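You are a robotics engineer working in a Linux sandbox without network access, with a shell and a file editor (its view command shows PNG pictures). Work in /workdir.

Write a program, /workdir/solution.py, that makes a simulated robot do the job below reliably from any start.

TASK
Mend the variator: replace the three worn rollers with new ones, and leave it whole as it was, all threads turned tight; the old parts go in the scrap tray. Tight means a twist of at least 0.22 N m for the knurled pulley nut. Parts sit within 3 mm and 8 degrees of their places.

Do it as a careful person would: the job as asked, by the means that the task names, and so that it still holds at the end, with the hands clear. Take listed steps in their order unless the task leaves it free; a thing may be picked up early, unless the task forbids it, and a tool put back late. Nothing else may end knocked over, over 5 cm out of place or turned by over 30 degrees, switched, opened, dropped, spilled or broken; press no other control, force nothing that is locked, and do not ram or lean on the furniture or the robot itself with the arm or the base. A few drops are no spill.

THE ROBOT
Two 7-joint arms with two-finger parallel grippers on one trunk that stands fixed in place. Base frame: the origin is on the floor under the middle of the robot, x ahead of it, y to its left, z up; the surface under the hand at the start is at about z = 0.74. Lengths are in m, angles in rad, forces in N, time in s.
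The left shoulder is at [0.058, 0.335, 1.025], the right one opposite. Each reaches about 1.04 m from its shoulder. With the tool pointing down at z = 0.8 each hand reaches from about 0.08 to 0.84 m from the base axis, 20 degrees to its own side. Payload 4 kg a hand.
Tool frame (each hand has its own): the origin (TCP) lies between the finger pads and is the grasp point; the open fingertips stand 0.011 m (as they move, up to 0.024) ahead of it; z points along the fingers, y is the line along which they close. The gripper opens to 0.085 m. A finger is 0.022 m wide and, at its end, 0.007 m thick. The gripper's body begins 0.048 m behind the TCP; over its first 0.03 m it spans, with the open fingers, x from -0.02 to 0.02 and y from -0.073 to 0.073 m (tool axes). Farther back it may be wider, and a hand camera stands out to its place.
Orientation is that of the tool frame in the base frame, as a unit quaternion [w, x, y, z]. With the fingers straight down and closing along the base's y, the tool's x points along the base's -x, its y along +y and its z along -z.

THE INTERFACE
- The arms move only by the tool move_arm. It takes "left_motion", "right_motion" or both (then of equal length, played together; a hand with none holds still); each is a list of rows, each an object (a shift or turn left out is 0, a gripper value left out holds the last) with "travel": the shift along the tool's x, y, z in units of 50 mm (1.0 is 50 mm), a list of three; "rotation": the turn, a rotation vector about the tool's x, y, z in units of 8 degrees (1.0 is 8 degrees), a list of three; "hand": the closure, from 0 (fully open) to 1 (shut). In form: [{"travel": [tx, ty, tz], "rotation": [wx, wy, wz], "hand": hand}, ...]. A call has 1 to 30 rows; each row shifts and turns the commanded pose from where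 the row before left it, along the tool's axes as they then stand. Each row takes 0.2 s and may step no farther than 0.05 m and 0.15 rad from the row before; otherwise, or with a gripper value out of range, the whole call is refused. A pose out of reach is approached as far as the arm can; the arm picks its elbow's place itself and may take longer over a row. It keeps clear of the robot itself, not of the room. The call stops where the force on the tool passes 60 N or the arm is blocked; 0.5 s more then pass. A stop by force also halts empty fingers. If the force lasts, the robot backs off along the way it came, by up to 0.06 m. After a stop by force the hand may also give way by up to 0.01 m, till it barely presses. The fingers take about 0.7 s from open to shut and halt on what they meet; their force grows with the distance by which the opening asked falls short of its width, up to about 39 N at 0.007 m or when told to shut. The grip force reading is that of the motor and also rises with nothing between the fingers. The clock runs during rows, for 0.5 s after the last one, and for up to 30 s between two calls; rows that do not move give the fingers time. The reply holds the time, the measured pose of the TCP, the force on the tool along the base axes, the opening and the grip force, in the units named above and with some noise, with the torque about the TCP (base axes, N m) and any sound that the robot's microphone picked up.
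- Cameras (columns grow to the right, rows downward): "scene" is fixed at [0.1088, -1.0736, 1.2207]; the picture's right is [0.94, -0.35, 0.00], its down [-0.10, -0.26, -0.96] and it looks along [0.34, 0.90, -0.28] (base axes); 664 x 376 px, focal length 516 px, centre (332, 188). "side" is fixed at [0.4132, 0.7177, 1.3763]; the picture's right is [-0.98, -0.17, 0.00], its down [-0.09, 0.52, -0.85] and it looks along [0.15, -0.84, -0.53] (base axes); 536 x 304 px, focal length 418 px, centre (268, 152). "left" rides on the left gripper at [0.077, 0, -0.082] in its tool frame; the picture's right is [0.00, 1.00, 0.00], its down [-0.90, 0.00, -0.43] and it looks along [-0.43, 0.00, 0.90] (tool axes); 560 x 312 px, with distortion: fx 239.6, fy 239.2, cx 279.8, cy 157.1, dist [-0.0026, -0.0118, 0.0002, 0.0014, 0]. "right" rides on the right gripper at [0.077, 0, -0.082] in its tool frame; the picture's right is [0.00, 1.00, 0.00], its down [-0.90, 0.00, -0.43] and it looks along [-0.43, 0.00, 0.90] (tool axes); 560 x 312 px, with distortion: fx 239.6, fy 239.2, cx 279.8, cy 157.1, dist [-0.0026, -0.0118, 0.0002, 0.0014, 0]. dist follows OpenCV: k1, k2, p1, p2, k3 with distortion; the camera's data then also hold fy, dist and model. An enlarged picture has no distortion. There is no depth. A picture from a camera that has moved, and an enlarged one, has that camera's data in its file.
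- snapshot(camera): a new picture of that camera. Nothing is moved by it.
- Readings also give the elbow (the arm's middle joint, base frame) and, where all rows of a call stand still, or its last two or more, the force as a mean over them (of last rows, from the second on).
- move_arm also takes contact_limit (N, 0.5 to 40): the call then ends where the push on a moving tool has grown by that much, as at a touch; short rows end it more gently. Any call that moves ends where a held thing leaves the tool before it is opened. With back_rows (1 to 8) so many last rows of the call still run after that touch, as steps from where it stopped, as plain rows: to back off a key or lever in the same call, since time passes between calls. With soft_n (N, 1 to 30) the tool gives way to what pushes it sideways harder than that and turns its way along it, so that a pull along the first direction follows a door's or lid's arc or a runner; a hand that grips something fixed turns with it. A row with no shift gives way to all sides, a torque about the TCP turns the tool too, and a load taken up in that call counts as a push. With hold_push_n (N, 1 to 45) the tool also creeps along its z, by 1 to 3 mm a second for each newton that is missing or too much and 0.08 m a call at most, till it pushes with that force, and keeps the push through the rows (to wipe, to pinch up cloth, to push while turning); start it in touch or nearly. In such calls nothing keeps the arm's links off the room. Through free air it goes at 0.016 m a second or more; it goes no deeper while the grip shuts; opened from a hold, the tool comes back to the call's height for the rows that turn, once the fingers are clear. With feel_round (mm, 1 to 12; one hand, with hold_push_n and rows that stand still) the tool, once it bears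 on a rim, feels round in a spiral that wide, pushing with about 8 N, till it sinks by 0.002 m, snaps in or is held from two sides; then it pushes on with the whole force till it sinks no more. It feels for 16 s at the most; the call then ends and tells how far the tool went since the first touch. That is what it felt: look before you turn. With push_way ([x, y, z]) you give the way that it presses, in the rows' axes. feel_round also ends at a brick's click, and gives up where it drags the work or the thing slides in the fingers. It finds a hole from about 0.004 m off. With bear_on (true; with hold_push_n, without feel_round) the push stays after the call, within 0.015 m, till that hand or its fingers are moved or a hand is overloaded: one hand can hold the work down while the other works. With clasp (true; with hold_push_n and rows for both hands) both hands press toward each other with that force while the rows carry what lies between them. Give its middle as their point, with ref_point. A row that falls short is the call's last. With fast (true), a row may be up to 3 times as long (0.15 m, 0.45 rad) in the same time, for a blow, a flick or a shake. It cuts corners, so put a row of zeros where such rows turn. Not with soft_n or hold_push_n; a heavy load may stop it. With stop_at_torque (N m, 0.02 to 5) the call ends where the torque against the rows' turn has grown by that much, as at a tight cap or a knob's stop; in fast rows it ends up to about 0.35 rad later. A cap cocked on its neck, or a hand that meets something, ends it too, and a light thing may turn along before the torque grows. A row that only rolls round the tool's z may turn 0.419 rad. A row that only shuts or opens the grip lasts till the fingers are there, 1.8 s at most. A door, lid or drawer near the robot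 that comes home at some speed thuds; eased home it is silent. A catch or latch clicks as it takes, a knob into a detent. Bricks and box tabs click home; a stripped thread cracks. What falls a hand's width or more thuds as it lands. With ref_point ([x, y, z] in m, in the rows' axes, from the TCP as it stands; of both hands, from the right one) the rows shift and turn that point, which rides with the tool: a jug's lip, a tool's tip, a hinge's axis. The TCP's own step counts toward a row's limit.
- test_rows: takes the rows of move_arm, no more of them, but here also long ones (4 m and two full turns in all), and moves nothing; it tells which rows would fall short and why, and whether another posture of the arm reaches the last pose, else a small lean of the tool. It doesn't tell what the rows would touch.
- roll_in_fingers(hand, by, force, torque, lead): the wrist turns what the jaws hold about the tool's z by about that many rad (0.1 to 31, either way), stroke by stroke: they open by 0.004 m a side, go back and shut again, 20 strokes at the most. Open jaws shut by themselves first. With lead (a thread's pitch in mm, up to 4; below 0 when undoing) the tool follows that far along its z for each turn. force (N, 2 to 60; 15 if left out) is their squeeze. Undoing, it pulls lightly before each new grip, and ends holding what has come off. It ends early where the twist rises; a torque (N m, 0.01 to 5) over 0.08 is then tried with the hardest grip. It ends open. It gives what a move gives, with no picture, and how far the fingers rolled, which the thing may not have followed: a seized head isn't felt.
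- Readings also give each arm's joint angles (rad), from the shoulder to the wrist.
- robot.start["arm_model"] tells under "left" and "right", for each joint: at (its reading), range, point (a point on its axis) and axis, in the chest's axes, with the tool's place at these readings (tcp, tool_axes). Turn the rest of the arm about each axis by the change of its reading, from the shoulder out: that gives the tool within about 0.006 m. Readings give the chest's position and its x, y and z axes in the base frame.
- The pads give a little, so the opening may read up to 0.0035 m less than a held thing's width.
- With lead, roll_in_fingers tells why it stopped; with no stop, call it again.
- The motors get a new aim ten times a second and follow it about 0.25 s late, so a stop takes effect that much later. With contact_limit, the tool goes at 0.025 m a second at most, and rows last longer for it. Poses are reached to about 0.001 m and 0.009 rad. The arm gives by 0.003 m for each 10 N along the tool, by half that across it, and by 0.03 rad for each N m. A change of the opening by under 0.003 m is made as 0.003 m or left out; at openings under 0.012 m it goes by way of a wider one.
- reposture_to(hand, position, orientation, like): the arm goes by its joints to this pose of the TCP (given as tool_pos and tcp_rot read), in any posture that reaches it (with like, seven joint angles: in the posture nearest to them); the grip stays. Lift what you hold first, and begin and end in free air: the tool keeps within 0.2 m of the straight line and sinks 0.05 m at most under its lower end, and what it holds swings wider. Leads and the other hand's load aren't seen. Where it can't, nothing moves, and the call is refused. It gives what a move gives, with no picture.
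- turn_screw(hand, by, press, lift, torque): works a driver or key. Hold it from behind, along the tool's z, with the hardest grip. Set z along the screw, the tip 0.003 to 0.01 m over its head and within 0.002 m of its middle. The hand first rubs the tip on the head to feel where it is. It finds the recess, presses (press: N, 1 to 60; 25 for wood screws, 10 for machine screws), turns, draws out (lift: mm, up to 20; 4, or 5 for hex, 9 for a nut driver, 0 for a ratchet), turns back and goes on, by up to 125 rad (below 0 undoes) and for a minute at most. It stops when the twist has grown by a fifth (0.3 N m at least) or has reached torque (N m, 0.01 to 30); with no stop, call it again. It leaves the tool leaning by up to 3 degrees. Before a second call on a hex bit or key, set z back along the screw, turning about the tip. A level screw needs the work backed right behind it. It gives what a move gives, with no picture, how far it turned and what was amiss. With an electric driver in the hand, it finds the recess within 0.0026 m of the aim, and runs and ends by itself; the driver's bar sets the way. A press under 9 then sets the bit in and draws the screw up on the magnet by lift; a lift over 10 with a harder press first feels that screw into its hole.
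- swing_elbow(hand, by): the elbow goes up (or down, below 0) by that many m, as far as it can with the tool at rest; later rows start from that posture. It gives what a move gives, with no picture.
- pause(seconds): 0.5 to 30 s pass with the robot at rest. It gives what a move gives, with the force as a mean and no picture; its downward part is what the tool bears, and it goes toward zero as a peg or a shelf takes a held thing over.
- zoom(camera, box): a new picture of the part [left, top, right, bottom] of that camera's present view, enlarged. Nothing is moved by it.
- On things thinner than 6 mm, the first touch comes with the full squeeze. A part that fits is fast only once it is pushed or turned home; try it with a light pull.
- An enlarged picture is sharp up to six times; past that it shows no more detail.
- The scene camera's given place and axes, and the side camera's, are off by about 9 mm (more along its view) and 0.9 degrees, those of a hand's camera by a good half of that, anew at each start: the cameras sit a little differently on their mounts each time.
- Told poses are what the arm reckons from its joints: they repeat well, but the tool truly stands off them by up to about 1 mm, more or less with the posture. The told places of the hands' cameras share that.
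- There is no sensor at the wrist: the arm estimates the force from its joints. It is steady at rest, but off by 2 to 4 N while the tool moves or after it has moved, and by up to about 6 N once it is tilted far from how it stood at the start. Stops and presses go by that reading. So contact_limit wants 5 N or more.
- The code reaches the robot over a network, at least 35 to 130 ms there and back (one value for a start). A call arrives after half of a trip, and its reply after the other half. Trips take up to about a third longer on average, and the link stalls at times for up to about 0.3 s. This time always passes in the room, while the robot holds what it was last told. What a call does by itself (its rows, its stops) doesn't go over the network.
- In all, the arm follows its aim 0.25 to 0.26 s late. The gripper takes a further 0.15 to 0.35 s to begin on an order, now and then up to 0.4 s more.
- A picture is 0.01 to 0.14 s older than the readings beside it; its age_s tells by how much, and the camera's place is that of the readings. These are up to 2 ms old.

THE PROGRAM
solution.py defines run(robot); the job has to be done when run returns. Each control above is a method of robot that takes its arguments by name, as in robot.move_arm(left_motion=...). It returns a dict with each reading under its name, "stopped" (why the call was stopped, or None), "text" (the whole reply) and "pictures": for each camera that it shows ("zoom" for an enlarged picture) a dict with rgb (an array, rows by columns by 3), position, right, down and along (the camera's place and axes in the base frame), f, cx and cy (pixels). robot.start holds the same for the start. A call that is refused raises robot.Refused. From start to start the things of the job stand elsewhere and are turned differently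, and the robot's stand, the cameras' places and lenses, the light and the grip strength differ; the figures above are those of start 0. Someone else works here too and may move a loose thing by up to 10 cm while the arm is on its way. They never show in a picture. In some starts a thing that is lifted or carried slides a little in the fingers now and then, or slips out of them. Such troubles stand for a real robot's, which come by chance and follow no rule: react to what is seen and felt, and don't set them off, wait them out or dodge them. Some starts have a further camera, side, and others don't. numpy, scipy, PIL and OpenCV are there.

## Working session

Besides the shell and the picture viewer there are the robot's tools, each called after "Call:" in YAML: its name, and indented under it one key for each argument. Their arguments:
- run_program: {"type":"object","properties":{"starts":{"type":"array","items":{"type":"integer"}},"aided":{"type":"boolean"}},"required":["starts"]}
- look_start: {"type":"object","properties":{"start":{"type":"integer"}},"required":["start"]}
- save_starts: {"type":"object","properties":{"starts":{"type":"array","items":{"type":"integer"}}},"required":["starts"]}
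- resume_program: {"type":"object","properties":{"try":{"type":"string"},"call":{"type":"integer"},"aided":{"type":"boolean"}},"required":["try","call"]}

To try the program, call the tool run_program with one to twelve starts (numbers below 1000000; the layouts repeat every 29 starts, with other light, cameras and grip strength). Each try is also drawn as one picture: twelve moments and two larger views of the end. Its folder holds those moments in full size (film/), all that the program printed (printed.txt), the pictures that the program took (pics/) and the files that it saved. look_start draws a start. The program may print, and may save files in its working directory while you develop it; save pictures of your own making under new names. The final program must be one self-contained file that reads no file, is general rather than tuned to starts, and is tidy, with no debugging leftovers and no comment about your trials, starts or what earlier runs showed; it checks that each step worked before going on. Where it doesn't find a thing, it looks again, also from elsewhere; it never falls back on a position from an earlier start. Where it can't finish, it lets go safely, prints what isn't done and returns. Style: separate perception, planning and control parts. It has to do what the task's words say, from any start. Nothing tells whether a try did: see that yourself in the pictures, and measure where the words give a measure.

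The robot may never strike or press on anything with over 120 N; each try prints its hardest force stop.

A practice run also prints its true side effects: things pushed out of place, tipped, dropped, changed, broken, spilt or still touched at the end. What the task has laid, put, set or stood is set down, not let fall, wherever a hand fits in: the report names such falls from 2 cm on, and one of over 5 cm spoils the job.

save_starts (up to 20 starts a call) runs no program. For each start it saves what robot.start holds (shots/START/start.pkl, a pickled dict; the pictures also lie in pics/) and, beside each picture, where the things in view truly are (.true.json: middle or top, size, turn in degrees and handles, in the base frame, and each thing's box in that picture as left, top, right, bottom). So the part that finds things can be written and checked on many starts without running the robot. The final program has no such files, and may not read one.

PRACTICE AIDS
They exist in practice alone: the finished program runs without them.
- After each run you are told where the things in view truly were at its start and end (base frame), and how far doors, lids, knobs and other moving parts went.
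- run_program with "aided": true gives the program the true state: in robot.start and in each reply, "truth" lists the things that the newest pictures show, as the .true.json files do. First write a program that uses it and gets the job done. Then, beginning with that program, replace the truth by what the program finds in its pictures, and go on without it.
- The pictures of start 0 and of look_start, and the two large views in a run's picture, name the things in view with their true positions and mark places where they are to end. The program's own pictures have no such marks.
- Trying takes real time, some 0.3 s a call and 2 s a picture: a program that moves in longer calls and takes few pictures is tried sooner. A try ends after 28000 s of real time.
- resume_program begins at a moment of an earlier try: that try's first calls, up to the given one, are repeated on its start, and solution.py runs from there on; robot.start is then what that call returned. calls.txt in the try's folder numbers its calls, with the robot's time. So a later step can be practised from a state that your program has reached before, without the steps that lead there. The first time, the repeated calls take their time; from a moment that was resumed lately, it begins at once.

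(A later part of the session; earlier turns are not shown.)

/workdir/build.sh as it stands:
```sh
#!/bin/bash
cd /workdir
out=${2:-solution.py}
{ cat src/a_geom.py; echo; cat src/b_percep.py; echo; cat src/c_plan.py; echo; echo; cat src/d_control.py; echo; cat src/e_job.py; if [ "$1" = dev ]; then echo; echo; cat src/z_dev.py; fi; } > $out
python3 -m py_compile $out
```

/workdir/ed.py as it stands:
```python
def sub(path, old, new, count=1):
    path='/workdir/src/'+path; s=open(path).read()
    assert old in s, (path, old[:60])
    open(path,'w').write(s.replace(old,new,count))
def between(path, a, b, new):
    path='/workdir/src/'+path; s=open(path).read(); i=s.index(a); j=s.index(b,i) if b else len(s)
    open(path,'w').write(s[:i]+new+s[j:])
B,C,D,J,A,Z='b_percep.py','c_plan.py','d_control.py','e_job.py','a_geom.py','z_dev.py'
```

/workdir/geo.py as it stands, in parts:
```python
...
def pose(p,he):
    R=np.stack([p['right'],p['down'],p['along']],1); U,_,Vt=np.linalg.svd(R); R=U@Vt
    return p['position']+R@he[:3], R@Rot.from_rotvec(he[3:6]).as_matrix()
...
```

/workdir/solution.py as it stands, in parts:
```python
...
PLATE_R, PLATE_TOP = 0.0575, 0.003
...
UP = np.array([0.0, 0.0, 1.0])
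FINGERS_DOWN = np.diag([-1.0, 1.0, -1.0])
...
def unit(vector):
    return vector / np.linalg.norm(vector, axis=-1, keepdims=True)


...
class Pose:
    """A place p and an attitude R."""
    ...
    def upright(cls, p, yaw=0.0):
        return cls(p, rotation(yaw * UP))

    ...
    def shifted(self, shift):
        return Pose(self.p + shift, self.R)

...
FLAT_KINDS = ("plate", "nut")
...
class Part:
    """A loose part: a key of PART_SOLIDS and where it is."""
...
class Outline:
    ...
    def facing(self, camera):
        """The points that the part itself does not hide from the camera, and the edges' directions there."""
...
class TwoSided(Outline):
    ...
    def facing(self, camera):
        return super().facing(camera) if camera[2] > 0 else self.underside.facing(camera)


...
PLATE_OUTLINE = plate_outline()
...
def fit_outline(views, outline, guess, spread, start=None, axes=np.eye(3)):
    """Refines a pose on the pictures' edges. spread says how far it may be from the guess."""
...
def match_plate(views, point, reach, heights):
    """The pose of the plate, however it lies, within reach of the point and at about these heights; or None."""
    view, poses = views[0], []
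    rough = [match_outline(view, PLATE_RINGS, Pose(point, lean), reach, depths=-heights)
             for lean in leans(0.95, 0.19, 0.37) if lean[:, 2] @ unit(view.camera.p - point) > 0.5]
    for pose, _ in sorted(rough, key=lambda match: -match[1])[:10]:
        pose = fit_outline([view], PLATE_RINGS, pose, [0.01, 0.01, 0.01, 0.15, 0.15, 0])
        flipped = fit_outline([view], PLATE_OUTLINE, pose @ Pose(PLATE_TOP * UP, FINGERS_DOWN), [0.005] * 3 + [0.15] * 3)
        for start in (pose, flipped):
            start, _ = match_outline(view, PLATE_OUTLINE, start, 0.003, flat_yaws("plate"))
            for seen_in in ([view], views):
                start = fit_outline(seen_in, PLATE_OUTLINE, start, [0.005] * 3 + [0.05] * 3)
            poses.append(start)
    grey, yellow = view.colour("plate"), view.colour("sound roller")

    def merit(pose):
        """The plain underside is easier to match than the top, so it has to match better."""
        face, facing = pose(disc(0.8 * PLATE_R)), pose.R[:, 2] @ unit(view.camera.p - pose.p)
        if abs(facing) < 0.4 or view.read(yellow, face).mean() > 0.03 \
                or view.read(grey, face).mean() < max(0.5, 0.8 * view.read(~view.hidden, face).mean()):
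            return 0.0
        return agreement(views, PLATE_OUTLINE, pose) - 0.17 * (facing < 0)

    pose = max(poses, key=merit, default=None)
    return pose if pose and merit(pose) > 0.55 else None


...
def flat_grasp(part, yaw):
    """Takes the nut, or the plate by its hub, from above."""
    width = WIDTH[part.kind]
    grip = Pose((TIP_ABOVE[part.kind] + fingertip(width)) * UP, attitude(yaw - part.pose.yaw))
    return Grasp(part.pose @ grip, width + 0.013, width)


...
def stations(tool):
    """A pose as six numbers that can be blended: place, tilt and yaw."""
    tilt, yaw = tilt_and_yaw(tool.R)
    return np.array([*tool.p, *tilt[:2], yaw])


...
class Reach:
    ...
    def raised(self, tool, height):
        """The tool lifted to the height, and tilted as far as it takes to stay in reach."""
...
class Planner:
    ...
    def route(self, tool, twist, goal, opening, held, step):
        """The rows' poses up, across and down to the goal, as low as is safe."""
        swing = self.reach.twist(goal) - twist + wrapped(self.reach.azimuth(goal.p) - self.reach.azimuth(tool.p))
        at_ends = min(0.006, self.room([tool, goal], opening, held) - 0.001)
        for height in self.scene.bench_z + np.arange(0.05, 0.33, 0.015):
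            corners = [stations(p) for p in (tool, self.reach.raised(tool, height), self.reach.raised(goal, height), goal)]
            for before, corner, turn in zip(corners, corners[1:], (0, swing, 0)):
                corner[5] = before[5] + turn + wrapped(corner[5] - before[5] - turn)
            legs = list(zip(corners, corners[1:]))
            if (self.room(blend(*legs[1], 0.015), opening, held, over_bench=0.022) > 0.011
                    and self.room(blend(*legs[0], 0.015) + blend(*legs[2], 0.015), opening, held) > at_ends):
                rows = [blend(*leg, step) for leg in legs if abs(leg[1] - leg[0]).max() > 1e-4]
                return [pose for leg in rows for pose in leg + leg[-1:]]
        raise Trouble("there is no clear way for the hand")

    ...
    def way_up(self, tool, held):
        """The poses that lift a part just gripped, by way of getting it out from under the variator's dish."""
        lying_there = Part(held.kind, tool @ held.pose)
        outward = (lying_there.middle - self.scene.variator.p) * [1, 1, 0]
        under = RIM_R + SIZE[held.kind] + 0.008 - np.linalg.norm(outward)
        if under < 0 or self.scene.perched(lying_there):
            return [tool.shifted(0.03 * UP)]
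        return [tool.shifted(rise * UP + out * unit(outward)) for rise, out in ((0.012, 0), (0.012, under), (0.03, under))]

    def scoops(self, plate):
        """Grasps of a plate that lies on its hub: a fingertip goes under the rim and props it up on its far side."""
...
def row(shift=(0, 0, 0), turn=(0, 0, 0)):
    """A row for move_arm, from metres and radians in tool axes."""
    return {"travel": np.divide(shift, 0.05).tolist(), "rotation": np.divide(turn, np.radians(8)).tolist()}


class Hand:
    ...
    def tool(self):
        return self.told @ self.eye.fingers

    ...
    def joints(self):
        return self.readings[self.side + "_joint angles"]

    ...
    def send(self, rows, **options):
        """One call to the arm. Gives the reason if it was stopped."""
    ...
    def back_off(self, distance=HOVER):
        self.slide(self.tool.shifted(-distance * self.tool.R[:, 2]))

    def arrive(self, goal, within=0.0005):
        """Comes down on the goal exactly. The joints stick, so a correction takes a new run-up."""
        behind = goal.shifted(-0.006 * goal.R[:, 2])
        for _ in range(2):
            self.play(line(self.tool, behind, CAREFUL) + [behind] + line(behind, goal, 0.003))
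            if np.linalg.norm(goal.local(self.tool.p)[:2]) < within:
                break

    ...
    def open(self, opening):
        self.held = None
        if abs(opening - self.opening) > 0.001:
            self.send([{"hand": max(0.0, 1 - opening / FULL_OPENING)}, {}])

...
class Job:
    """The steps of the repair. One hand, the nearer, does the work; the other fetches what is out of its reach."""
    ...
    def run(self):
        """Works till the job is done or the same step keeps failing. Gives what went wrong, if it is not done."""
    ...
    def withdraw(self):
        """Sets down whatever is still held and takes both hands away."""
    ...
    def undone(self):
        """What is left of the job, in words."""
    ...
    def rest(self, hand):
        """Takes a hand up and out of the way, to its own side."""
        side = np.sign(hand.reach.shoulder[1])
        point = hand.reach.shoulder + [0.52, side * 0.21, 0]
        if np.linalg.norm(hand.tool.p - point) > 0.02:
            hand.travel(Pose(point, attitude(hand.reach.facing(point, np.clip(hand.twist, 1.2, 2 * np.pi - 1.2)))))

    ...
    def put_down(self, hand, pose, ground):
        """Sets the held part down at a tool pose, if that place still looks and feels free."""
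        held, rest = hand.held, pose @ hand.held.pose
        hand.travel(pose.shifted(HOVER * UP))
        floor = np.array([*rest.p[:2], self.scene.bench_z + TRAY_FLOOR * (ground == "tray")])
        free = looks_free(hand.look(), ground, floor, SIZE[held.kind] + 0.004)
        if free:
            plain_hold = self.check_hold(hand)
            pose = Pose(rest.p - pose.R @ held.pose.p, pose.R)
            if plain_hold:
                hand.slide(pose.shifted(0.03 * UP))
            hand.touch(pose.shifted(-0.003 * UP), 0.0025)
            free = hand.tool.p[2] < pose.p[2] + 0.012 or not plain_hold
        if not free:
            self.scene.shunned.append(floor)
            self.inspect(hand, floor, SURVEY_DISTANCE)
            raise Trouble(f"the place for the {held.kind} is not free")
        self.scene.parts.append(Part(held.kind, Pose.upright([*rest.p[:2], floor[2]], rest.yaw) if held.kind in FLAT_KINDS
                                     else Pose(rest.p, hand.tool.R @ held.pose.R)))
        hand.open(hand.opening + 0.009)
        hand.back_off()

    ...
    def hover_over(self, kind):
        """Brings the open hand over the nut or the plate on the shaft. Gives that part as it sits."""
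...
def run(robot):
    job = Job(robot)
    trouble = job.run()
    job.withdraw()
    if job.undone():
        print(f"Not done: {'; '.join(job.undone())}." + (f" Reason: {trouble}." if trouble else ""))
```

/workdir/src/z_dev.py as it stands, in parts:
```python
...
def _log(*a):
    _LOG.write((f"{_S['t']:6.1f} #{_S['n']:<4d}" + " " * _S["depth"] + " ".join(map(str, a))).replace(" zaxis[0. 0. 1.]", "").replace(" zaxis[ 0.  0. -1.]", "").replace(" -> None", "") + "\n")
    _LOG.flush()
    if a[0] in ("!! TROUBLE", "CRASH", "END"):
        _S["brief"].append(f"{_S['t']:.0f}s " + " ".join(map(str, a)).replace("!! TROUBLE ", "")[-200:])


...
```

```bash
cd /workdir; cat src/z_dev.py; ls runs | tail -30; grep -n "roll_in" runs/028*/log.txt | tail -12 | cut -c1-420
```

```text
# ---- development tracing ----
import pickle as _pickle, time as _time, traceback as _tb, functools as _ft
np.set_printoptions(precision=4, suppress=True, linewidth=200)
STOP_AFTER = None
_S = {"t": 0.0, "depth": 0, "truth": {}, "n": 0, "job": None, "views": [], "brief": []}
_LOG = open("log.txt", "w")
EXPERIMENT = None


def _fmt(x):
    if isinstance(x, Pose):
        return f"P({x.p[0]:.4f},{x.p[1]:.4f},{x.p[2]:.4f}|y{np.degrees(x.yaw):.1f} zaxis{np.round(x.R[:, 2], 3)})"
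    if isinstance(x, Part):
        return f"{x.kind}:{_fmt(x.pose)}"
    if isinstance(x, Hand):
        return x.side
    if isinstance(x, Grasp):
        return f"G({_fmt(x.tool)} o{x.opening:.3f} w{x.width:.3f})"
    if isinstance(x, View):
        return f"V{getattr(x, 'number', '?')}"
    if isinstance(x, (float, np.floating)):
        return f"{x:.4f}"
    if isinstance(x, (list, tuple)):
        return "[" + ", ".join(_fmt(v) for v in x[:6]) + "]"
    if callable(x) or isinstance(x, (Job, Planner, Outline, Scene)):
        return "."
    return "mask" if isinstance(x, np.ndarray) and x.size > 50 else str(x)


def _log(*a):
    _LOG.write((f"{_S['t']:6.1f} #{_S['n']:<4d}" + " " * _S["depth"] + " ".join(map(str, a))).replace(" zaxis[0. 0. 1.]", "").replace(" zaxis[ 0.  0. -1.]", "").replace(" -> None", "") + "\n")
    _LOG.flush()
    if a[0] in ("!! TROUBLE", "CRASH", "END"):
        _S["brief"].append(f"{_S['t']:.0f}s " + " ".join(map(str, a)).replace("!! TROUBLE ", "")[-200:])


def _trace(owner, name, enter=True, after=None):
    fn = owner[name] if isinstance(owner, dict) else getattr(owner, name)

    @_ft.wraps(fn)
    def wrapper(*a, **k):
        args = " ".join(s for s in map(_fmt, a) if s != ".")
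        if enter:
            _log(name, args)
        _S["depth"] += 1
        t0 = _time.process_time()
        try:
            out = fn(*a, **k)
        except Trouble as e:
            if not getattr(e, "logged", False):
                _log("!! TROUBLE", name, e, _S.get("shut", "") if name == "grip" else "")
                e.logged = True
            raise
        finally:
            _S["depth"] -= 1
        if not enter:
            _log(name, args, "->", _fmt(out), after(out, *a) if after else "", f"({_time.process_time() - t0:.1f}s)")
        elif out is not None or after:
            _log(name, "->", _fmt(out), after(out, *a) if after else "")
        if name == STOP_AFTER:
            raise SystemExit
        return out
    if isinstance(owner, dict):
        owner[name] = wrapper
    else:
        setattr(owner, name, wrapper)


_TRUE = {"new roller": "blue roller", "worn roller": "worn roller", "nut": "knurled pulley nut", "plate": "ramp plate"}


def _true(kind, p):
    c = [t for t in _S["truth"].get(_TRUE[kind], [])]
    if not c:
        return ""
    t = min(c, key=lambda t: np.linalg.norm(np.array(t["centre"]) - p))
    dz = {"nut": 0.007, "plate": 0.0085}.get(kind, 0)
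    return f"TRUE err_mm {np.round((p + dz * UP - t['centre']) * 1000, 1)} yaw {t['yaw']} tilt {t['tilt']}"


class _Spy:
    def __init__(self, robot):
        self._r = robot

    def __getattr__(self, name):
        a = getattr(self._r, name)
        if name in ("start", "Refused") or not callable(a):
            return a

        def call(**k):
            r = a(**k)
            _S["n"] += 1
            _S["t"] = r.get("time", _S["t"])
            if name == "move_arm" and [m for key, m in k.items() if key.endswith("_motion")][0][0].get("hand") == 1.0:
                _S["shut"] = r[[key for key in k if key.endswith("_motion")][0][:-6] + "grip_width"]
            if "truth" in r:
                _S["truth"] = {}
                for t in r["truth"]:
                    if "centre" in t:
                        _S["truth"].setdefault(t["name"], []).append(t)
            extra = [l for l in r["text"].split("\n") if name != "zoom"
                     and not l.startswith(("left_", "right_", "chest", "time", "truth")) and "joints allow" not in l and "as much as was asked" not in l]
            if extra:
                _log("  >>", name, extra)
            if name == "zoom":
                _S["last_pic"] = r["pictures"]["zoom"]
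            return r
        return call


_look = Hand.look


def _look2(self, *a, **k):
    v = _look(self, *a, **k)
    v.number = _S["n"]
    _S["views"].append(dict(n=_S["n"], tcp=self.told.p, side=self.side, opening=self.opening, held=self.held and (self.held.kind, self.held.pose.p, self.held.pose.R),
                            error=(self.eye.error.p, self.eye.error.R), fingers=self.eye.fingers.p, cal=self.eye.calibrated, truth=_S["truth"]))
    return v


Hand.look = _look2
_h = lambda out, h, *a: f"at {_fmt(h.tool)} tw{h.twist:.2f}/{h.reach.twist(h.tool):.2f} o{h.opening:.4f} F{h.readings[h.side + '_contact_force']}"
for _n in [n for n in vars(Job) if not n.startswith("_") and n not in ("run", "renewed", "over_axis", "missing", "next_step", "step_with", "undone", "forget")]:
    _trace(Job, _n)
_trace(Hand, "travel", False, _h)
_play, _arrive = Hand.play, Hand.arrive


def _play2(self, poses, **k):
    out = _play(self, poses, **k)
    _S.setdefault("errs", []).append(np.round(poses[-1].local(self.tool.p) * 1000, 1) if poses else None)
    return out


def _arrive2(self, goal, *a):
    _S["errs"] = []
    _arrive(self, goal, *a)
    _log("arrive", _fmt(goal), "errs", *_S["errs"])


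INJECT = {}
HELPER = False
_send, _play3 = Hand.send, _play2


def _play4(self, poses, **k):
    if INJECT and self.held and not k:
        rng = _S.setdefault("rng", np.random.default_rng(int(abs(self.robot.start["right_tool_pos"][0]) * 1e4) + INJECT["seed"]))
        if not hasattr(self.held, "doom"):
            self.held.doom = rng.random() < INJECT[self.held.kind] and _S.get("drops", 0) < INJECT["most"] and (INJECT.get("near", 0.1) if rng.random() < INJECT.get("share", 0.8) else 9)
        near = [i for i, p in enumerate(poses[:27]) if INJECT.get("from", -1) < apart(p.p, _S["job"].scene.variator.p) < self.held.doom]
        if near and len(poses) > 8:
            _S["drop_row"], _S["drops"] = int(rng.choice(near)), _S.get("drops", 0) + 1
    return _play3(self, poses, **k)


def _send2(self, rows, **k):
    i = _S.pop("drop_row", None)
    if i is not None:
        rows = rows[:i + 3]
        rows[i]["hand"] = 1 - (self.opening + 0.012) / FULL_OPENING
        self.robot.move_arm(**{self.side + "_motion": rows})
        self.robot.pause(seconds=2)
        t = _S["truth"].get(_TRUE[self.held.kind], [])
        _log("DROP", self.held.kind, "row", i, "variator", _S["job"].scene.variator.p, [(x["centre"], x["tilt"]) for x in t])
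        rows, k = [{"hand": 1.0}, {}], {}
    return _send(self, rows, **k)


Hand.play, Hand.arrive, Hand.send = _play4, _arrive2, _send2
for _n in ("grip", "spin", "swing_over", "feel_in", "press_and_turn", "pull"):
    _trace(Hand, _n, False, _h)
_trace(Hand, "touch", False, lambda o, h, g, *a: f"err_mm {np.round(g.local(h.tool.p) * 1000, 1)} F{h.readings[h.side + '_contact_force']}")
_G = globals()
_trace(_G, "spot_variator", False)
_trace(_G, "sight_variator", False, lambda o, v, ol, g: f"agree {agreement([v], ol, o):.2f}")
_trace(_G, "calibrate", False, lambda o, vs, ol, ss: f"eye {vs[0].eye.error.p * 1000} {rotation_vector(vs[0].eye.error.R)} " + _true("nut", o[0].p + NUT_SEAT * UP))
_trace(_G, "on_axis", False, lambda o, v, k, s: f"agree {agreement([v], FLAT_OUTLINES[k], o):.2f} " + _true(k, o.p) if o else "")
_trace(_G, "locate", False, lambda o, p, *a: _true(p.kind, o.p) if o else "")
_trace(_G, "locate_again", False, lambda o, p, *a: _true(p.kind, o.p) if o else "")
_trace(_G, "locate_held", False, lambda o, p, v: _true(p.kind, v.tool(o.p)) if o else "")
_trace(_G, "slot_contents", False)
_trace(_G, "sight_fingers", False)
_trace(_G, "spot_plate", False)
_trace(_G, "match_plate", False, lambda o, vs, *a: f"agree {agreement(vs, PLATE_OUTLINE, o):.2f} " + _true("plate", o.p) if o else "")
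_trace(_G, "spot_drum", False, lambda o, vs, k, *a: _true(k, o.p) if o else "")
_trace(Scene, "note_in_place", False)
_trace(_G, "looks_free", False)
_trace(Scene, "note", False, lambda o, s, v, *a: f"tray {_fmt(s.tray)} leaflet {s.leaflet and _fmt(s.leaflet.pose(-s.leaflet.half * [1, 0, 1]))} " + " ".join(f"{p.kind[0:3]}{np.round(p.pose.p[:2], 3)}" for p in s.parts))
_ends, _any = Planner.ends_grasp, Planner.any_grasp


def _barred(self, part):
    job = _S["job"]
    if HELPER and self is job.hand.plan and part.kind == "new roller":
        far = _S.setdefault("far", min(job.scene.loose("new roller"), key=lambda p: apart(p.middle, job.helper.reach.shoulder)).middle)
        return apart(far, part.middle) < 0.015


Planner.ends_grasp = lambda self, part, *a: None if _barred(self, part) else _ends(self, part, *a)
Planner.any_grasp = lambda self, part: None if _barred(self, part) else _any(self, part)
_trace(Planner, "any_grasp", False)
_trace(Planner, "pinch", False)
_trace(Planner, "laying_spot", False)
_run, _init = run, Job.__init__


def _init2(self, robot):
    _init(self, robot)
    _S["job"] = self


Job.__init__ = _init2


def run(robot):
    try:
        (EXPERIMENT or _run)(_Spy(robot))
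        _log("END")
    except SystemExit:
        _log("STOPPED EARLY")
    except Exception:
        _log("CRASH", _tb.format_exc())
    job = _S["job"]
    s = job.scene
    cv2.imwrite("map.png", np.stack([s.bare, s.seen, s.cradles], -1).astype(np.uint8) * 255)
    _pickle.dump(dict(views=_S["views"], eyes={h.side: dict(mount=(h.eye.told_mount.p, h.eye.told_mount.R), colour=h.eye.bench_colour, f=h.eye.f, centre=h.eye.centre, size=h.eye.size) for h in job.hands},
                      variator=s.variator and (s.variator.p, s.variator.R)), open("views.pkl", "wb"))
    print("; ".join(_S["brief"][:4] + _S["brief"][4:][-2:]))
026_start1
026_start23
026_start27
026_start5
026_start74
026_start75
026_start76
027_start0
027_start1
027_start23
027_start27
027_start74
027_start76
028_start1
028_start27
028_start30
028_start52
028_start56
028_start8
029_start0
029_start1
029_start8
030_start1
030_start8
031_start1
032_start1
033_start1
033_start8
034_start1
034_start8
runs/028_start56/log.txt:65: 261.0 #48      >> roll_in_fingers ['fingers rolled: -12.566', 'strokes: 5']
runs/028_start56/log.txt:77: 304.6 #58      >> roll_in_fingers ['fingers rolled: -6.283', 'strokes: 3', 'stopped: it has come off its thread and is still held']
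runs/028_start56/log.txt:528: 902.3 #374     >> roll_in_fingers ['fingers rolled: 15.708', 'strokes: 6']
runs/028_start56/log.txt:535: 978.8 #380     >> roll_in_fingers ['fingers rolled: 15.708', 'strokes: 6']
runs/028_start56/log.txt:542:1033.0 #386     >> roll_in_fingers ['fingers rolled: 6.51', 'strokes: 5', 'stopped: the twist at the wrist rose to the torque asked for']
runs/028_start8/log.txt:45: 113.0 #32      >> roll_in_fingers ['fingers rolled: -12.741', 'strokes: 5']
runs/028_start8/log.txt:52: 188.3 #39      >> roll_in_fingers ['fingers rolled: -12.566', 'strokes: 5']
runs/028_start8/log.txt:59: 261.8 #45      >> roll_in_fingers ['fingers rolled: -12.566', 'strokes: 5']
runs/028_start8/log.txt:71: 288.0 #55      >> roll_in_fingers ['fingers rolled: -3.142', 'strokes: 2', 'stopped: it has come off its thread and is still held']
runs/028_start8/log.txt:686:1154.9 #481     >> roll_in_fingers ['fingers rolled: 15.882', 'strokes: 6']
runs/028_start8/log.txt:693:1232.3 #487     >> roll_in_fingers ['fingers rolled: 15.708', 'strokes: 6']
runs/028_start8/log.txt:700:1283.9 #493     >> roll_in_fingers ['fingers rolled: 6.301', 'strokes: 5', 'stopped: the twist at the wrist rose to the torque asked for']
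```

```bash
cd /workdir; cat > e_.py <<'EOF'
from ed import *
sub(B,'''        flipped = fit_outline([view], PLATE_OUTLINE, pose @ Pose(PLATE_TOP * UP, FINGERS_DOWN), [0.005] * 3 + [0.15] * 3)
        for start in (pose, flipped):
''','''        flipped = pose @ Pose(PLATE_TOP * UP, FINGERS_DOWN)
        for start in (pose, fit_outline([view], PLATE_OUTLINE, flipped, [0.005] * 3 + [0.15] * 3)):
''')
sub(C,'''            corners = [stations(p) for p in (tool, self.reach.raised(tool, height), self.reach.raised(goal, height), goal)]
''','''            aloft = [self.reach.raised(pose, height) for pose in (tool, goal)]
            corners = [stations(pose) for pose in (tool, *aloft, goal)]
''')
sub(C,'''        return [tool.shifted(rise * UP + out * unit(outward)) for rise, out in ((0.012, 0), (0.012, under), (0.03, under))]
''','''        return [tool.shifted(rise * UP + out * unit(outward))
                for rise, out in ((0.012, 0), (0.012, under), (0.03, under))]
''')
sub(J,'''        self.scene.parts.append(Part(held.kind, Pose.upright([*rest.p[:2], floor[2]], rest.yaw) if held.kind in FLAT_KINDS
                                     else Pose(rest.p, hand.tool.R @ held.pose.R)))
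''','''        rest = Pose.upright(floor, rest.yaw) if held.kind in FLAT_KINDS else Pose(rest.p, hand.tool.R @ held.pose.R)
        self.scene.parts.append(Part(held.kind, rest))
''')
EOF
python3 e_.py; cat > x7.py <<'EOF'
def EXPERIMENT(robot):
    job = Job(robot)
    trouble = job.run()
    hand = job.hand
    if job.tight:
        nut = job.hover_over("nut")
        grasp = flat_grasp(nut, hand.reach.facing(nut.pose.p))
        hand.arrive(grasp.tool)
        hand.send([{"hand": 1.0}, {}, {}])
        out = [(round(hand.readings[hand.side + "_wrist_torque"][2], 2), round(hand.joints[6], 3))]
        for sign in (1,) * 10 + (-1,) * 30:
            hand.send([row(turn=sign * 0.008 * UP), row(), row(), row()])
            out.append((round(hand.readings[hand.side + "_wrist_torque"][2], 2), round(hand.joints[6], 3)))
        _log("TORQUE", out)
        print("torque", out[0][0], min(o[0] for o in out), max(o[0] for o in out))
        hand.open(grasp.opening); hand.back_off()
    job.withdraw()
    print(trouble, job.undone())
EOF
./build.sh dev; cat x7.py >> solution.py; awk 'length>120{print FILENAME": "FNR": "length}' src/[a-e]*.py
```

```text
(no output)
```

Call:
run_program:
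  starts: [77,78,79,80,81,82,83,84,85,86,87,88]
  aided: true

```text
start 77: the program ran to its end; ended at 886 s after 315 calls; force stops 0; side effects: none; picture: runs/035_start77/film.png
truly, at the start (base frame, m): blue roller middle [0.503, -0.028, 0.752], turned -36.0 degrees; blue roller middle [0.581, -0.162, 0.751], turned -100.0 degrees; blue roller middle [0.7, 0.097, 0.751], turned -27.0 degrees; yellow roller middle [0.627, 0.191, 0.801], turned -150.0 degrees; ramp plate middle [0.661, 0.21, 0.822], turned -90.0 degrees; knurled pulley nut middle [0.66, 0.21, 0.838], turned -90.0 degrees; worn roller middle [0.66, 0.172, 0.801], turned -90.0 degrees; worn roller middle [0.627, 0.229, 0.801], turned 150.0 degrees; scrap tray top [0.693, -0.033, 0.744], turned -98.0 degrees; roller cradle middle [0.73, 0.43, 0.745], turned -90.0 degrees; roller cradle middle [0.591, -0.004, 0.745], turned -101.0 degrees
truly, at the end (base frame, m): blue roller middle [0.693, 0.23, 0.801], turned 30.0 degrees; blue roller middle [0.66, 0.172, 0.801], turned -90.0 degrees; blue roller middle [0.627, 0.229, 0.801], turned -29.0 degrees; yellow roller middle [0.627, 0.191, 0.801], turned -150.0 degrees; ramp plate middle [0.66, 0.21, 0.822], turned -90.0 degrees; knurled pulley nut middle [0.66, 0.21, 0.838], turned -94.0 degrees; worn roller middle [0.716, -0.036, 0.755], turned -22.0 degrees; worn roller middle [0.7, 0.009, 0.755], turned 68.0 degrees; worn roller middle [0.674, -0.029, 0.755], turned 157.0 degrees; scrap tray top [0.693, -0.033, 0.744], turned -98.0 degrees; roller cradle middle [0.73, 0.43, 0.745], turned -90.0 degrees
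torque -0.18 -0.43 0.17
None []
886s END

start 78: the program ran to its end; ended at 925 s after 340 calls; force stops 0; side effects: none; picture: runs/035_start78/film.png
truly, at the start (base frame, m): blue roller middle [0.513, -0.014, 0.751], turned 71.0 degrees; blue roller middle [0.408, -0.125, 0.751], turned -171.0 degrees; blue roller middle [0.49, 0.077, 0.751], turned -154.0 degrees; yellow roller middle [0.577, 0.041, 0.801], turned -150.0 degrees; ramp plate middle [0.611, 0.06, 0.822], turned -90.0 degrees; knurled pulley nut middle [0.61, 0.06, 0.838], turned -90.0 degrees; worn roller middle [0.61, 0.022, 0.801], turned -90.0 degrees; scrap tray top [0.627, -0.106, 0.744], turned -101.0 degrees; roller cradle middle [0.54, -0.16, 0.745], turned -90.0 degrees; roller cradle middle [0.68, 0.28, 0.745], turned -90.0 degrees; scrap tray middle [0.627, -0.106, 0.754], turned -101.0 degrees; roller cradle middle [0.73, -0.16, 0.745], turned -90.0 degrees
truly, at the end (base frame, m): blue roller middle [0.577, 0.079, 0.801], turned 150.0 degrees; blue roller middle [0.61, 0.022, 0.801], turned 90.0 degrees; blue roller middle [0.644, 0.079, 0.801], turned -149.0 degrees; yellow roller middle [0.577, 0.041, 0.801], turned -150.0 degrees; ramp plate middle [0.611, 0.06, 0.822], turned -90.0 degrees; knurled pulley nut middle [0.61, 0.06, 0.838], turned 54.0 degrees; worn roller middle [0.65, -0.11, 0.755], turned -22.0 degrees; worn roller middle [0.636, -0.064, 0.755], turned 68.0 degrees; worn roller middle [0.609, -0.103, 0.755], turned 157.0 degrees; scrap tray top [0.627, -0.106, 0.744], turned -101.0 degrees; roller cradle middle [0.68, 0.28, 0.745], turned -90.0 degrees
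torque 0.12 -0.19 0.43
None []
615s grip the fingers missed the nut 0.0; 618s measure the nut is not where it was ; 925s END

start 79: the program ran to its end; ended at 921 s after 335 calls; force stops 0; side effects: none; picture: runs/035_start79/film.png
truly, at the start (base frame, m): blue roller middle [0.635, 0.044, 0.751], turned -20.0 degrees; blue roller middle [0.405, -0.061, 0.751], turned 31.0 degrees; blue roller middle [0.54, -0.209, 0.751], turned 62.0 degrees; yellow roller middle [0.627, 0.141, 0.801], turned -150.0 degrees; ramp plate middle [0.661, 0.16, 0.822], turned -90.0 degrees; knurled pulley nut middle [0.66, 0.16, 0.838], turned -90.0 degrees; worn roller middle [0.66, 0.122, 0.801], turned -90.0 degrees; scrap tray top [0.686, -0.063, 0.744], turned -96.0 degrees; roller cradle middle [0.59, -0.06, 0.745], turned -90.0 degrees; scrap tray middle [0.686, -0.063, 0.754], turned -96.0 degrees; roller cradle middle [0.78, -0.06, 0.745], turned -90.0 degrees; roller cradle middle [0.73, 0.38, 0.745], turned -90.0 degrees
truly, at the end (base frame, m): blue roller middle [0.627, 0.179, 0.801], turned -30.0 degrees; blue roller middle [0.693, 0.178, 0.801], turned 30.0 degrees; blue roller middle [0.661, 0.121, 0.801], turned 90.0 degrees; yellow roller middle [0.627, 0.141, 0.801], turned -150.0 degrees; ramp plate middle [0.66, 0.16, 0.822], turned -90.0 degrees; knurled pulley nut middle [0.66, 0.16, 0.838], turned 61.0 degrees; worn roller middle [0.689, -0.066, 0.755], turned -67.0 degrees; worn roller middle [0.693, -0.02, 0.755], turned 68.0 degrees; worn roller middle [0.671, -0.033, 0.755], turned -157.0 degrees; scrap tray top [0.686, -0.063, 0.744], turned -96.0 degrees; roller cradle middle [0.73, 0.38, 0.745], turned -90.0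 degrees
torque -0.03 -0.1 0.49
None []
921s END

start 80: the program ran to its end; ended at 962 s after 359 calls; force stops 0; side effects: none; picture: runs/035_start80/film.png
truly, at the start (base frame, m): blue roller middle [0.746, 0.073, 0.751], turned 163.0 degrees; blue roller middle [0.407, -0.159, 0.749], turned 3.0 degrees; blue roller middle [0.502, 0.16, 0.751], turned 80.0 degrees; yellow roller middle [0.577, 0.041, 0.801], turned -150.0 degrees; ramp plate middle [0.611, 0.06, 0.822], turned -90.0 degrees; knurled pulley nut middle [0.61, 0.06, 0.838], turned -90.0 degrees; worn roller middle [0.61, 0.022, 0.801], turned -90.0 degrees; scrap tray top [0.646, -0.167, 0.744], turned -90.0 degrees; roller cradle middle [0.417, -0.062, 0.745], turned -104.0 degrees; roller cradle middle [0.68, 0.28, 0.745], turned -90.0 degrees; scrap tray middle [0.646, -0.167, 0.754], turned -90.0 degrees
truly, at the end (base frame, m): blue roller middle [0.61, 0.022, 0.801], turned 89.0 degrees; blue roller middle [0.577, 0.079, 0.801], turned -31.0 degrees; blue roller middle [0.642, 0.079, 0.801], turned -150.0 degrees; yellow roller middle [0.577, 0.041, 0.801], turned -150.0 degrees; ramp plate middle [0.61, 0.06, 0.822], turned -90.0 degrees; knurled pulley nut middle [0.61, 0.06, 0.838], turned -87.0 degrees; worn roller middle [0.658, -0.178, 0.756], turned -23.0 degrees; worn roller middle [0.647, -0.143, 0.755], turned -68.0 degrees; worn roller middle [0.617, -0.181, 0.756], turned 179.0 degrees; scrap tray top [0.646, -0.167, 0.744], turned -90.0 degrees; roller cradle middle [0.68, 0.28, 0.745], turned -90.0 degrees
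torque 0.19 -0.62 0.74
None []
516s travel the left arm did not get there (out of reach) ; 516s measure the new roller is not where it was ; 518s travel the left arm did not get there (out of reach) ; 962s END

start 81: the program ran to its end; ended at 951 s after 364 calls; force stops 0; side effects: none; picture: runs/035_start81/film.png
truly, at the start (base frame, m): blue roller middle [0.763, 0.049, 0.751], turned -88.0 degrees; blue roller middle [0.789, -0.041, 0.751], turned 25.0 degrees; blue roller middle [0.753, -0.134, 0.751], turned 5.0 degrees; yellow roller middle [0.627, -0.059, 0.801], turned -150.0 degrees; ramp plate middle [0.661, -0.04, 0.822], turned -90.0 degrees; knurled pulley nut middle [0.66, -0.04, 0.838], turned -90.0 degrees; worn roller middle [0.66, -0.078, 0.801], turned -90.0 degrees; scrap tray top [0.511, -0.073, 0.744], turned -64.0 degrees; roller cradle middle [0.59, -0.26, 0.745], turned -90.0 degrees; scrap tray middle [0.511, -0.073, 0.754], turned -64.0 degrees; roller cradle middle [0.78, -0.26, 0.745], turned -90.0 degrees
truly, at the end (base frame, m): blue roller middle [0.661, -0.078, 0.801], turned -90.0 degrees; blue roller middle [0.628, -0.021, 0.801], turned -30.0 degrees; blue roller middle [0.693, -0.022, 0.801], turned 30.0 degrees; yellow roller middle [0.627, -0.059, 0.801], turned -150.0 degrees; ramp plate middle [0.661, -0.04, 0.822], turned -90.0 degrees; knurled pulley nut middle [0.66, -0.04, 0.838], turned 20.0 degrees; worn roller middle [0.506, -0.108, 0.755], turned -135.0 degrees; worn roller middle [0.541, -0.092, 0.755], turned 45.0 degrees; worn roller middle [0.523, -0.051, 0.755], turned -158.0 degrees; scrap tray top [0.511, -0.073, 0.744], turned -64.0 degrees; roller cradle middle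 [0.59, -0.26, 0.745], turned -90.0 degrees; roller cradle middle [0.78, -0.26, 0.745], turned -90.0 degrees
torque 0.19 -0.2 0.51
None []
298s travel the nut slipped out of the fingers ; 950s END

start 82: the program ran to its end; ended at 916 s after 327 calls; force stops 0; side effects: none; picture: runs/035_start82/film.png
truly, at the start (base frame, m): blue roller middle [0.524, -0.216, 0.751], turned 77.0 degrees; blue roller middle [0.634, 0.175, 0.751], turned 49.0 degrees; yellow roller middle [0.66, 0.098, 0.801], turned 90.0 degrees; blue roller middle [0.48, -0.098, 0.751], turned 25.0 degrees; yellow roller middle [0.627, 0.041, 0.801], turned -150.0 degrees; ramp plate middle [0.66, 0.06, 0.822], turned -90.0 degrees; knurled pulley nut middle [0.66, 0.06, 0.838], turned -90.0 degrees; worn roller middle [0.66, 0.022, 0.801], turned -90.0 degrees; worn roller middle [0.627, 0.079, 0.801], turned 150.0 degrees; scrap tray top [0.671, -0.186, 0.744], turned 87.0 degrees; roller cradle middle [0.59, -0.16, 0.745], turned -90.0 degrees; scrap tray middle [0.671, -0.186, 0.754], turned 87.0 degrees; roller cradle middle [0.73, 0.28, 0.745], turned -90.0 degrees; roller cradle middle [0.78, -0.16, 0.745], turned -90.0 degrees
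truly, at the end (base frame, m): blue roller middle [0.66, 0.023, 0.801], turned 90.0 degrees; blue roller middle [0.693, 0.079, 0.801], turned 30.0 degrees; yellow roller middle [0.66, 0.098, 0.801], turned 90.0 degrees; blue roller middle [0.628, 0.079, 0.801], turned -30.0 degrees; ramp plate middle [0.66, 0.061, 0.822], turned -89.0 degrees; knurled pulley nut middle [0.66, 0.06, 0.838], turned 86.0 degrees; worn roller middle [0.67, -0.187, 0.755], turned 112.0 degrees; scrap tray top [0.671, -0.186, 0.744], turned 87.0 degrees; roller cradle middle [0.73, 0.28, 0.745], turned -90.0 degrees
torque -0.07 -0.4 0.13
None []
916s END

start 83: the program ran to its end; ended at 910 s after 323 calls; force stops 0; side effects: none; picture: runs/035_start83/film.png
truly, at the start (base frame, m): blue roller middle [0.55, 0.077, 0.751], turned 82.0 degrees; blue roller middle [0.68, -0.162, 0.751], turned 90.0 degrees; blue roller middle [0.536, -0.172, 0.751], turned -6.0 degrees; yellow roller middle [0.627, 0.141, 0.801], turned -150.0 degrees; ramp plate middle [0.66, 0.16, 0.822], turned -90.0 degrees; knurled pulley nut middle [0.66, 0.16, 0.838], turned -90.0 degrees; worn roller middle [0.66, 0.122, 0.801], turned -90.0 degrees; worn roller middle [0.627, 0.179, 0.801], turned 150.0 degrees; scrap tray top [0.683, -0.011, 0.744], turned -73.0 degrees; roller cradle middle [0.73, 0.38, 0.745], turned -90.0 degrees; roller cradle middle [0.59, -0.06, 0.745], turned -90.0 degrees
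truly, at the end (base frame, m): blue roller middle [0.693, 0.179, 0.801], turned -150.0 degrees; blue roller middle [0.66, 0.122, 0.801], turned -90.0 degrees; blue roller middle [0.628, 0.179, 0.801], turned -30.0 degrees; yellow roller middle [0.627, 0.141, 0.801], turned -150.0 degrees; ramp plate middle [0.661, 0.161, 0.822], turned -90.0 degrees; knurled pulley nut middle [0.66, 0.16, 0.838], turned -77.0 degrees; worn roller middle [0.684, -0.012, 0.755], turned -67.0 degrees; worn roller middle [0.696, 0.021, 0.755], turned 23.0 degrees; worn roller middle [0.657, 0.01, 0.755], turned -135.0 degrees; scrap tray top [0.683, -0.011, 0.744], turned -73.0 degrees; roller cradle middle [0.73, 0.38, 0.745], turned -90.0 degrees
torque 0.05 -0.43 0.17
None []
910s END

start 84: the program ran to its end; ended at 939 s after 359 calls; force stops 0; side effects: none; picture: runs/035_start84/film.png
truly, at the start (base frame, m): blue roller middle [0.577, -0.182, 0.751], turned -79.0 degrees; blue roller middle [0.525, 0.015, 0.751], turned 108.0 degrees; blue roller middle [0.511, 0.163, 0.751], turned 27.0 degrees; yellow roller middle [0.627, 0.141, 0.801], turned -150.0 degrees; ramp plate middle [0.66, 0.16, 0.822], turned -90.0 degrees; knurled pulley nut middle [0.66, 0.16, 0.838], turned -90.0 degrees; worn roller middle [0.66, 0.122, 0.801], turned -90.0 degrees; worn roller middle [0.627, 0.179, 0.801], turned 150.0 degrees; scrap tray top [0.69, -0.084, 0.744], turned -79.0 degrees; roller cradle middle [0.59, -0.06, 0.745], turned -90.0 degrees; roller cradle middle [0.73, 0.38, 0.745], turned -90.0 degrees; scrap tray middle [0.69, -0.084, 0.754], turned -79.0 degrees
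truly, at the end (base frame, m): blue roller middle [0.66, 0.123, 0.801], turned -90.0 degrees; blue roller middle [0.627, 0.179, 0.801], turned 150.0 degrees; blue roller middle [0.693, 0.179, 0.801], turned 30.0 degrees; yellow roller middle [0.627, 0.141, 0.801], turned -150.0 degrees; ramp plate middle [0.661, 0.16, 0.822], turned -90.0 degrees; knurled pulley nut middle [0.66, 0.16, 0.838], turned 6.0 degrees; worn roller middle [0.691, -0.088, 0.756], turned -67.0 degrees; worn roller middle [0.707, -0.055, 0.755], turned 0.0 degrees; worn roller middle [0.667, -0.059, 0.755], turned -157.0 degrees; scrap tray top [0.69, -0.084, 0.744], turned -79.0 degrees; roller cradle middle [0.73, 0.38, 0.745], turned -90.0 degrees
torque -0.03 -0.36 0.09
None []
297s travel the nut slipped out of the fingers ; 469s take the new roller has been moved ; 471s measure the new roller is not where it was ; 939s END

start 85: the program ran to its end; ended at 911 s after 331 calls; force stops 0; side effects: none; picture: runs/035_start85/film.png
truly, at the start (base frame, m): blue roller middle [0.626, -0.209, 0.751], turned 6.0 degrees; blue roller middle [0.643, 0.062, 0.751], turned 155.0 degrees; yellow roller middle [0.66, 0.198, 0.801], turned 90.0 degrees; blue roller middle [0.408, 0.092, 0.751], turned 86.0 degrees; yellow roller middle [0.627, 0.141, 0.801], turned -150.0 degrees; ramp plate middle [0.661, 0.16, 0.822], turned -90.0 degrees; knurled pulley nut middle [0.66, 0.16, 0.838], turned -90.0 degrees; worn roller middle [0.66, 0.122, 0.801], turned -90.0 degrees; scrap tray top [0.698, -0.033, 0.744], turned -92.0 degrees; roller cradle middle [0.59, -0.06, 0.745], turned -90.0 degrees; scrap tray middle [0.698, -0.033, 0.754], turned -92.0 degrees
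truly, at the end (base frame, m): blue roller middle [0.661, 0.121, 0.801], turned -90.0 degrees; blue roller middle [0.627, 0.178, 0.801], turned -29.0 degrees; yellow roller middle [0.66, 0.198, 0.801], turned 90.0 degrees; blue roller middle [0.693, 0.179, 0.801], turned -150.0 degrees; yellow roller middle [0.627, 0.141, 0.801], turned -150.0 degrees; ramp plate middle [0.661, 0.16, 0.822], turned -90.0 degrees; knurled pulley nut middle [0.66, 0.16, 0.838], turned 60.0 degrees; worn roller middle [0.721, -0.034, 0.755], turned -22.0 degrees; worn roller middle [0.699, 0.008, 0.755], turned -90.0 degrees; worn roller middle [0.679, -0.033, 0.755], turned 157.0 degrees; scrap tray top [0.698, -0.033, 0.744], turned -92.0 degrees; roller cradle middle [0.73, 0.38, 0.745], turned -90.0 degrees
torque 0.0 -0.28 0.45
None []
490s take the new roller has been moved ; 491s measure the new roller is not where it was ; 911s END

start 86: the program ran to its end; ended at 908 s after 320 calls; force stops 0; side effects: none; picture: runs/035_start86/film.png
truly, at the start (base frame, m): blue roller middle [0.722, -0.213, 0.751], turned 134.0 degrees; blue roller middle [0.723, 0.246, 0.751], turned 151.0 degrees; yellow roller middle [0.71, 0.148, 0.801], turned 90.0 degrees; blue roller middle [0.527, 0.046, 0.751], turned -18.0 degrees; ramp plate middle [0.711, 0.11, 0.822], turned -90.0 degrees; knurled pulley nut middle [0.71, 0.11, 0.838], turned -90.0 degrees; worn roller middle [0.743, 0.129, 0.801], turned 30.0 degrees; worn roller middle [0.677, 0.129, 0.801], turned 150.0 degrees; scrap tray top [0.726, -0.109, 0.744], turned -81.0 degrees; roller cradle middle [0.64, -0.11, 0.745], turned -90.0 degrees
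truly, at the end (base frame, m): blue roller middle [0.711, 0.072, 0.801], turned 90.0 degrees; blue roller middle [0.678, 0.129, 0.801], turned 150.0 degrees; yellow roller middle [0.71, 0.148, 0.801], turned 90.0 degrees; blue roller middle [0.743, 0.129, 0.801], turned 31.0 degrees; ramp plate middle [0.71, 0.11, 0.822], turned -90.0 degrees; knurled pulley nut middle [0.71, 0.11, 0.838], turned 56.0 degrees; worn roller middle [0.708, -0.128, 0.755], turned 180.0 degrees; scrap tray top [0.726, -0.109, 0.744], turned -81.0 degrees; roller cradle middle [0.78, 0.33, 0.745], turned -90.0 degrees
torque 0.02 -0.46 0.11
None []
908s END

start 87: the program ran to its end; ended at 916 s after 328 calls; force stops 0; side effects: none; picture: runs/035_start87/film.png
truly, at the start (base frame, m): blue roller middle [0.551, 0.082, 0.751], turned 71.0 degrees; blue roller middle [0.798, -0.013, 0.751], turned 172.0 degrees; blue roller middle [0.418, -0.157, 0.751], turned -13.0 degrees; yellow roller middle [0.627, 0.041, 0.801], turned -150.0 degrees; ramp plate middle [0.66, 0.06, 0.822], turned -90.0 degrees; knurled pulley nut middle [0.66, 0.06, 0.838], turned -90.0 degrees; worn roller middle [0.66, 0.022, 0.801], turned -90.0 degrees; scrap tray top [0.696, -0.125, 0.744], turned -94.0 degrees; roller cradle middle [0.59, -0.16, 0.745], turned -90.0 degrees; scrap tray middle [0.696, -0.125, 0.754], turned -94.0 degrees; roller cradle middle [0.78, -0.16, 0.745], turned -90.0 degrees
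truly, at the end (base frame, m): blue roller middle [0.693, 0.08, 0.801], turned -149.0 degrees; blue roller middle [0.66, 0.022, 0.801], turned 90.0 degrees; blue roller middle [0.627, 0.078, 0.801], turned -30.0 degrees; yellow roller middle [0.627, 0.041, 0.801], turned -150.0 degrees; ramp plate middle [0.661, 0.061, 0.822], turned -90.0 degrees; knurled pulley nut middle [0.66, 0.06, 0.838], turned 50.0 degrees; worn roller middle [0.691, -0.147, 0.756], turned -44.0 degrees; worn roller middle [0.679, -0.096, 0.755], turned 0.0 degrees; worn roller middle [0.694, -0.116, 0.755], turned 113.0 degrees; scrap tray top [0.697, -0.125, 0.744], turned -94.0 degrees; roller cradle middle [0.73, 0.28, 0.745], turned -90.0 degrees
torque 0.05 -0.57 0.5
None []
916s END

start 88: the program ran to its end; ended at 945 s after 362 calls; force stops 0; side effects: none; picture: runs/035_start88/film.png
truly, at the start (base frame, m): blue roller middle [0.465, -0.079, 0.751], turned -81.0 degrees; blue roller middle [0.725, 0.151, 0.751], turned -142.0 degrees; blue roller middle [0.522, 0.063, 0.751], turned -66.0 degrees; yellow roller middle [0.577, 0.091, 0.801], turned -150.0 degrees; ramp plate middle [0.611, 0.11, 0.822], turned -90.0 degrees; knurled pulley nut middle [0.61, 0.11, 0.838], turned -90.0 degrees; worn roller middle [0.61, 0.072, 0.801], turned -90.0 degrees; worn roller middle [0.577, 0.129, 0.801], turned 150.0 degrees; scrap tray top [0.635, -0.139, 0.744], turned -91.0 degrees; roller cradle middle [0.54, -0.11, 0.745], turned -90.0 degrees; scrap tray middle [0.635, -0.139, 0.754], turned -91.0 degrees; roller cradle middle [0.68, 0.33, 0.745], turned -90.0 degrees; roller cradle middle [0.73, -0.11, 0.745], turned -90.0 degrees
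truly, at the end (base frame, m): blue roller middle [0.578, 0.129, 0.801], turned -30.0 degrees; blue roller middle [0.611, 0.071, 0.801], turned -90.0 degrees; blue roller middle [0.642, 0.128, 0.801], turned 30.0 degrees; yellow roller middle [0.577, 0.091, 0.801], turned -150.0 degrees; ramp plate middle [0.611, 0.11, 0.822], turned -89.0 degrees; knurled pulley nut middle [0.61, 0.11, 0.838], turned -94.0 degrees; worn roller middle [0.616, -0.152, 0.755], turned 0.0 degrees; worn roller middle [0.618, -0.11, 0.756], turned 0.0 degrees; worn roller middle [0.658, -0.111, 0.755], turned -179.0 degrees; scrap tray top [0.636, -0.139, 0.744], turned -91.0 degrees; roller cradle middle [0.68, 0.33, 0.745], turned -90.0 degrees
torque 0.12 -0.38 0.26
None []
547s travel the new roller slipped out of the fingers ; 945s END
```

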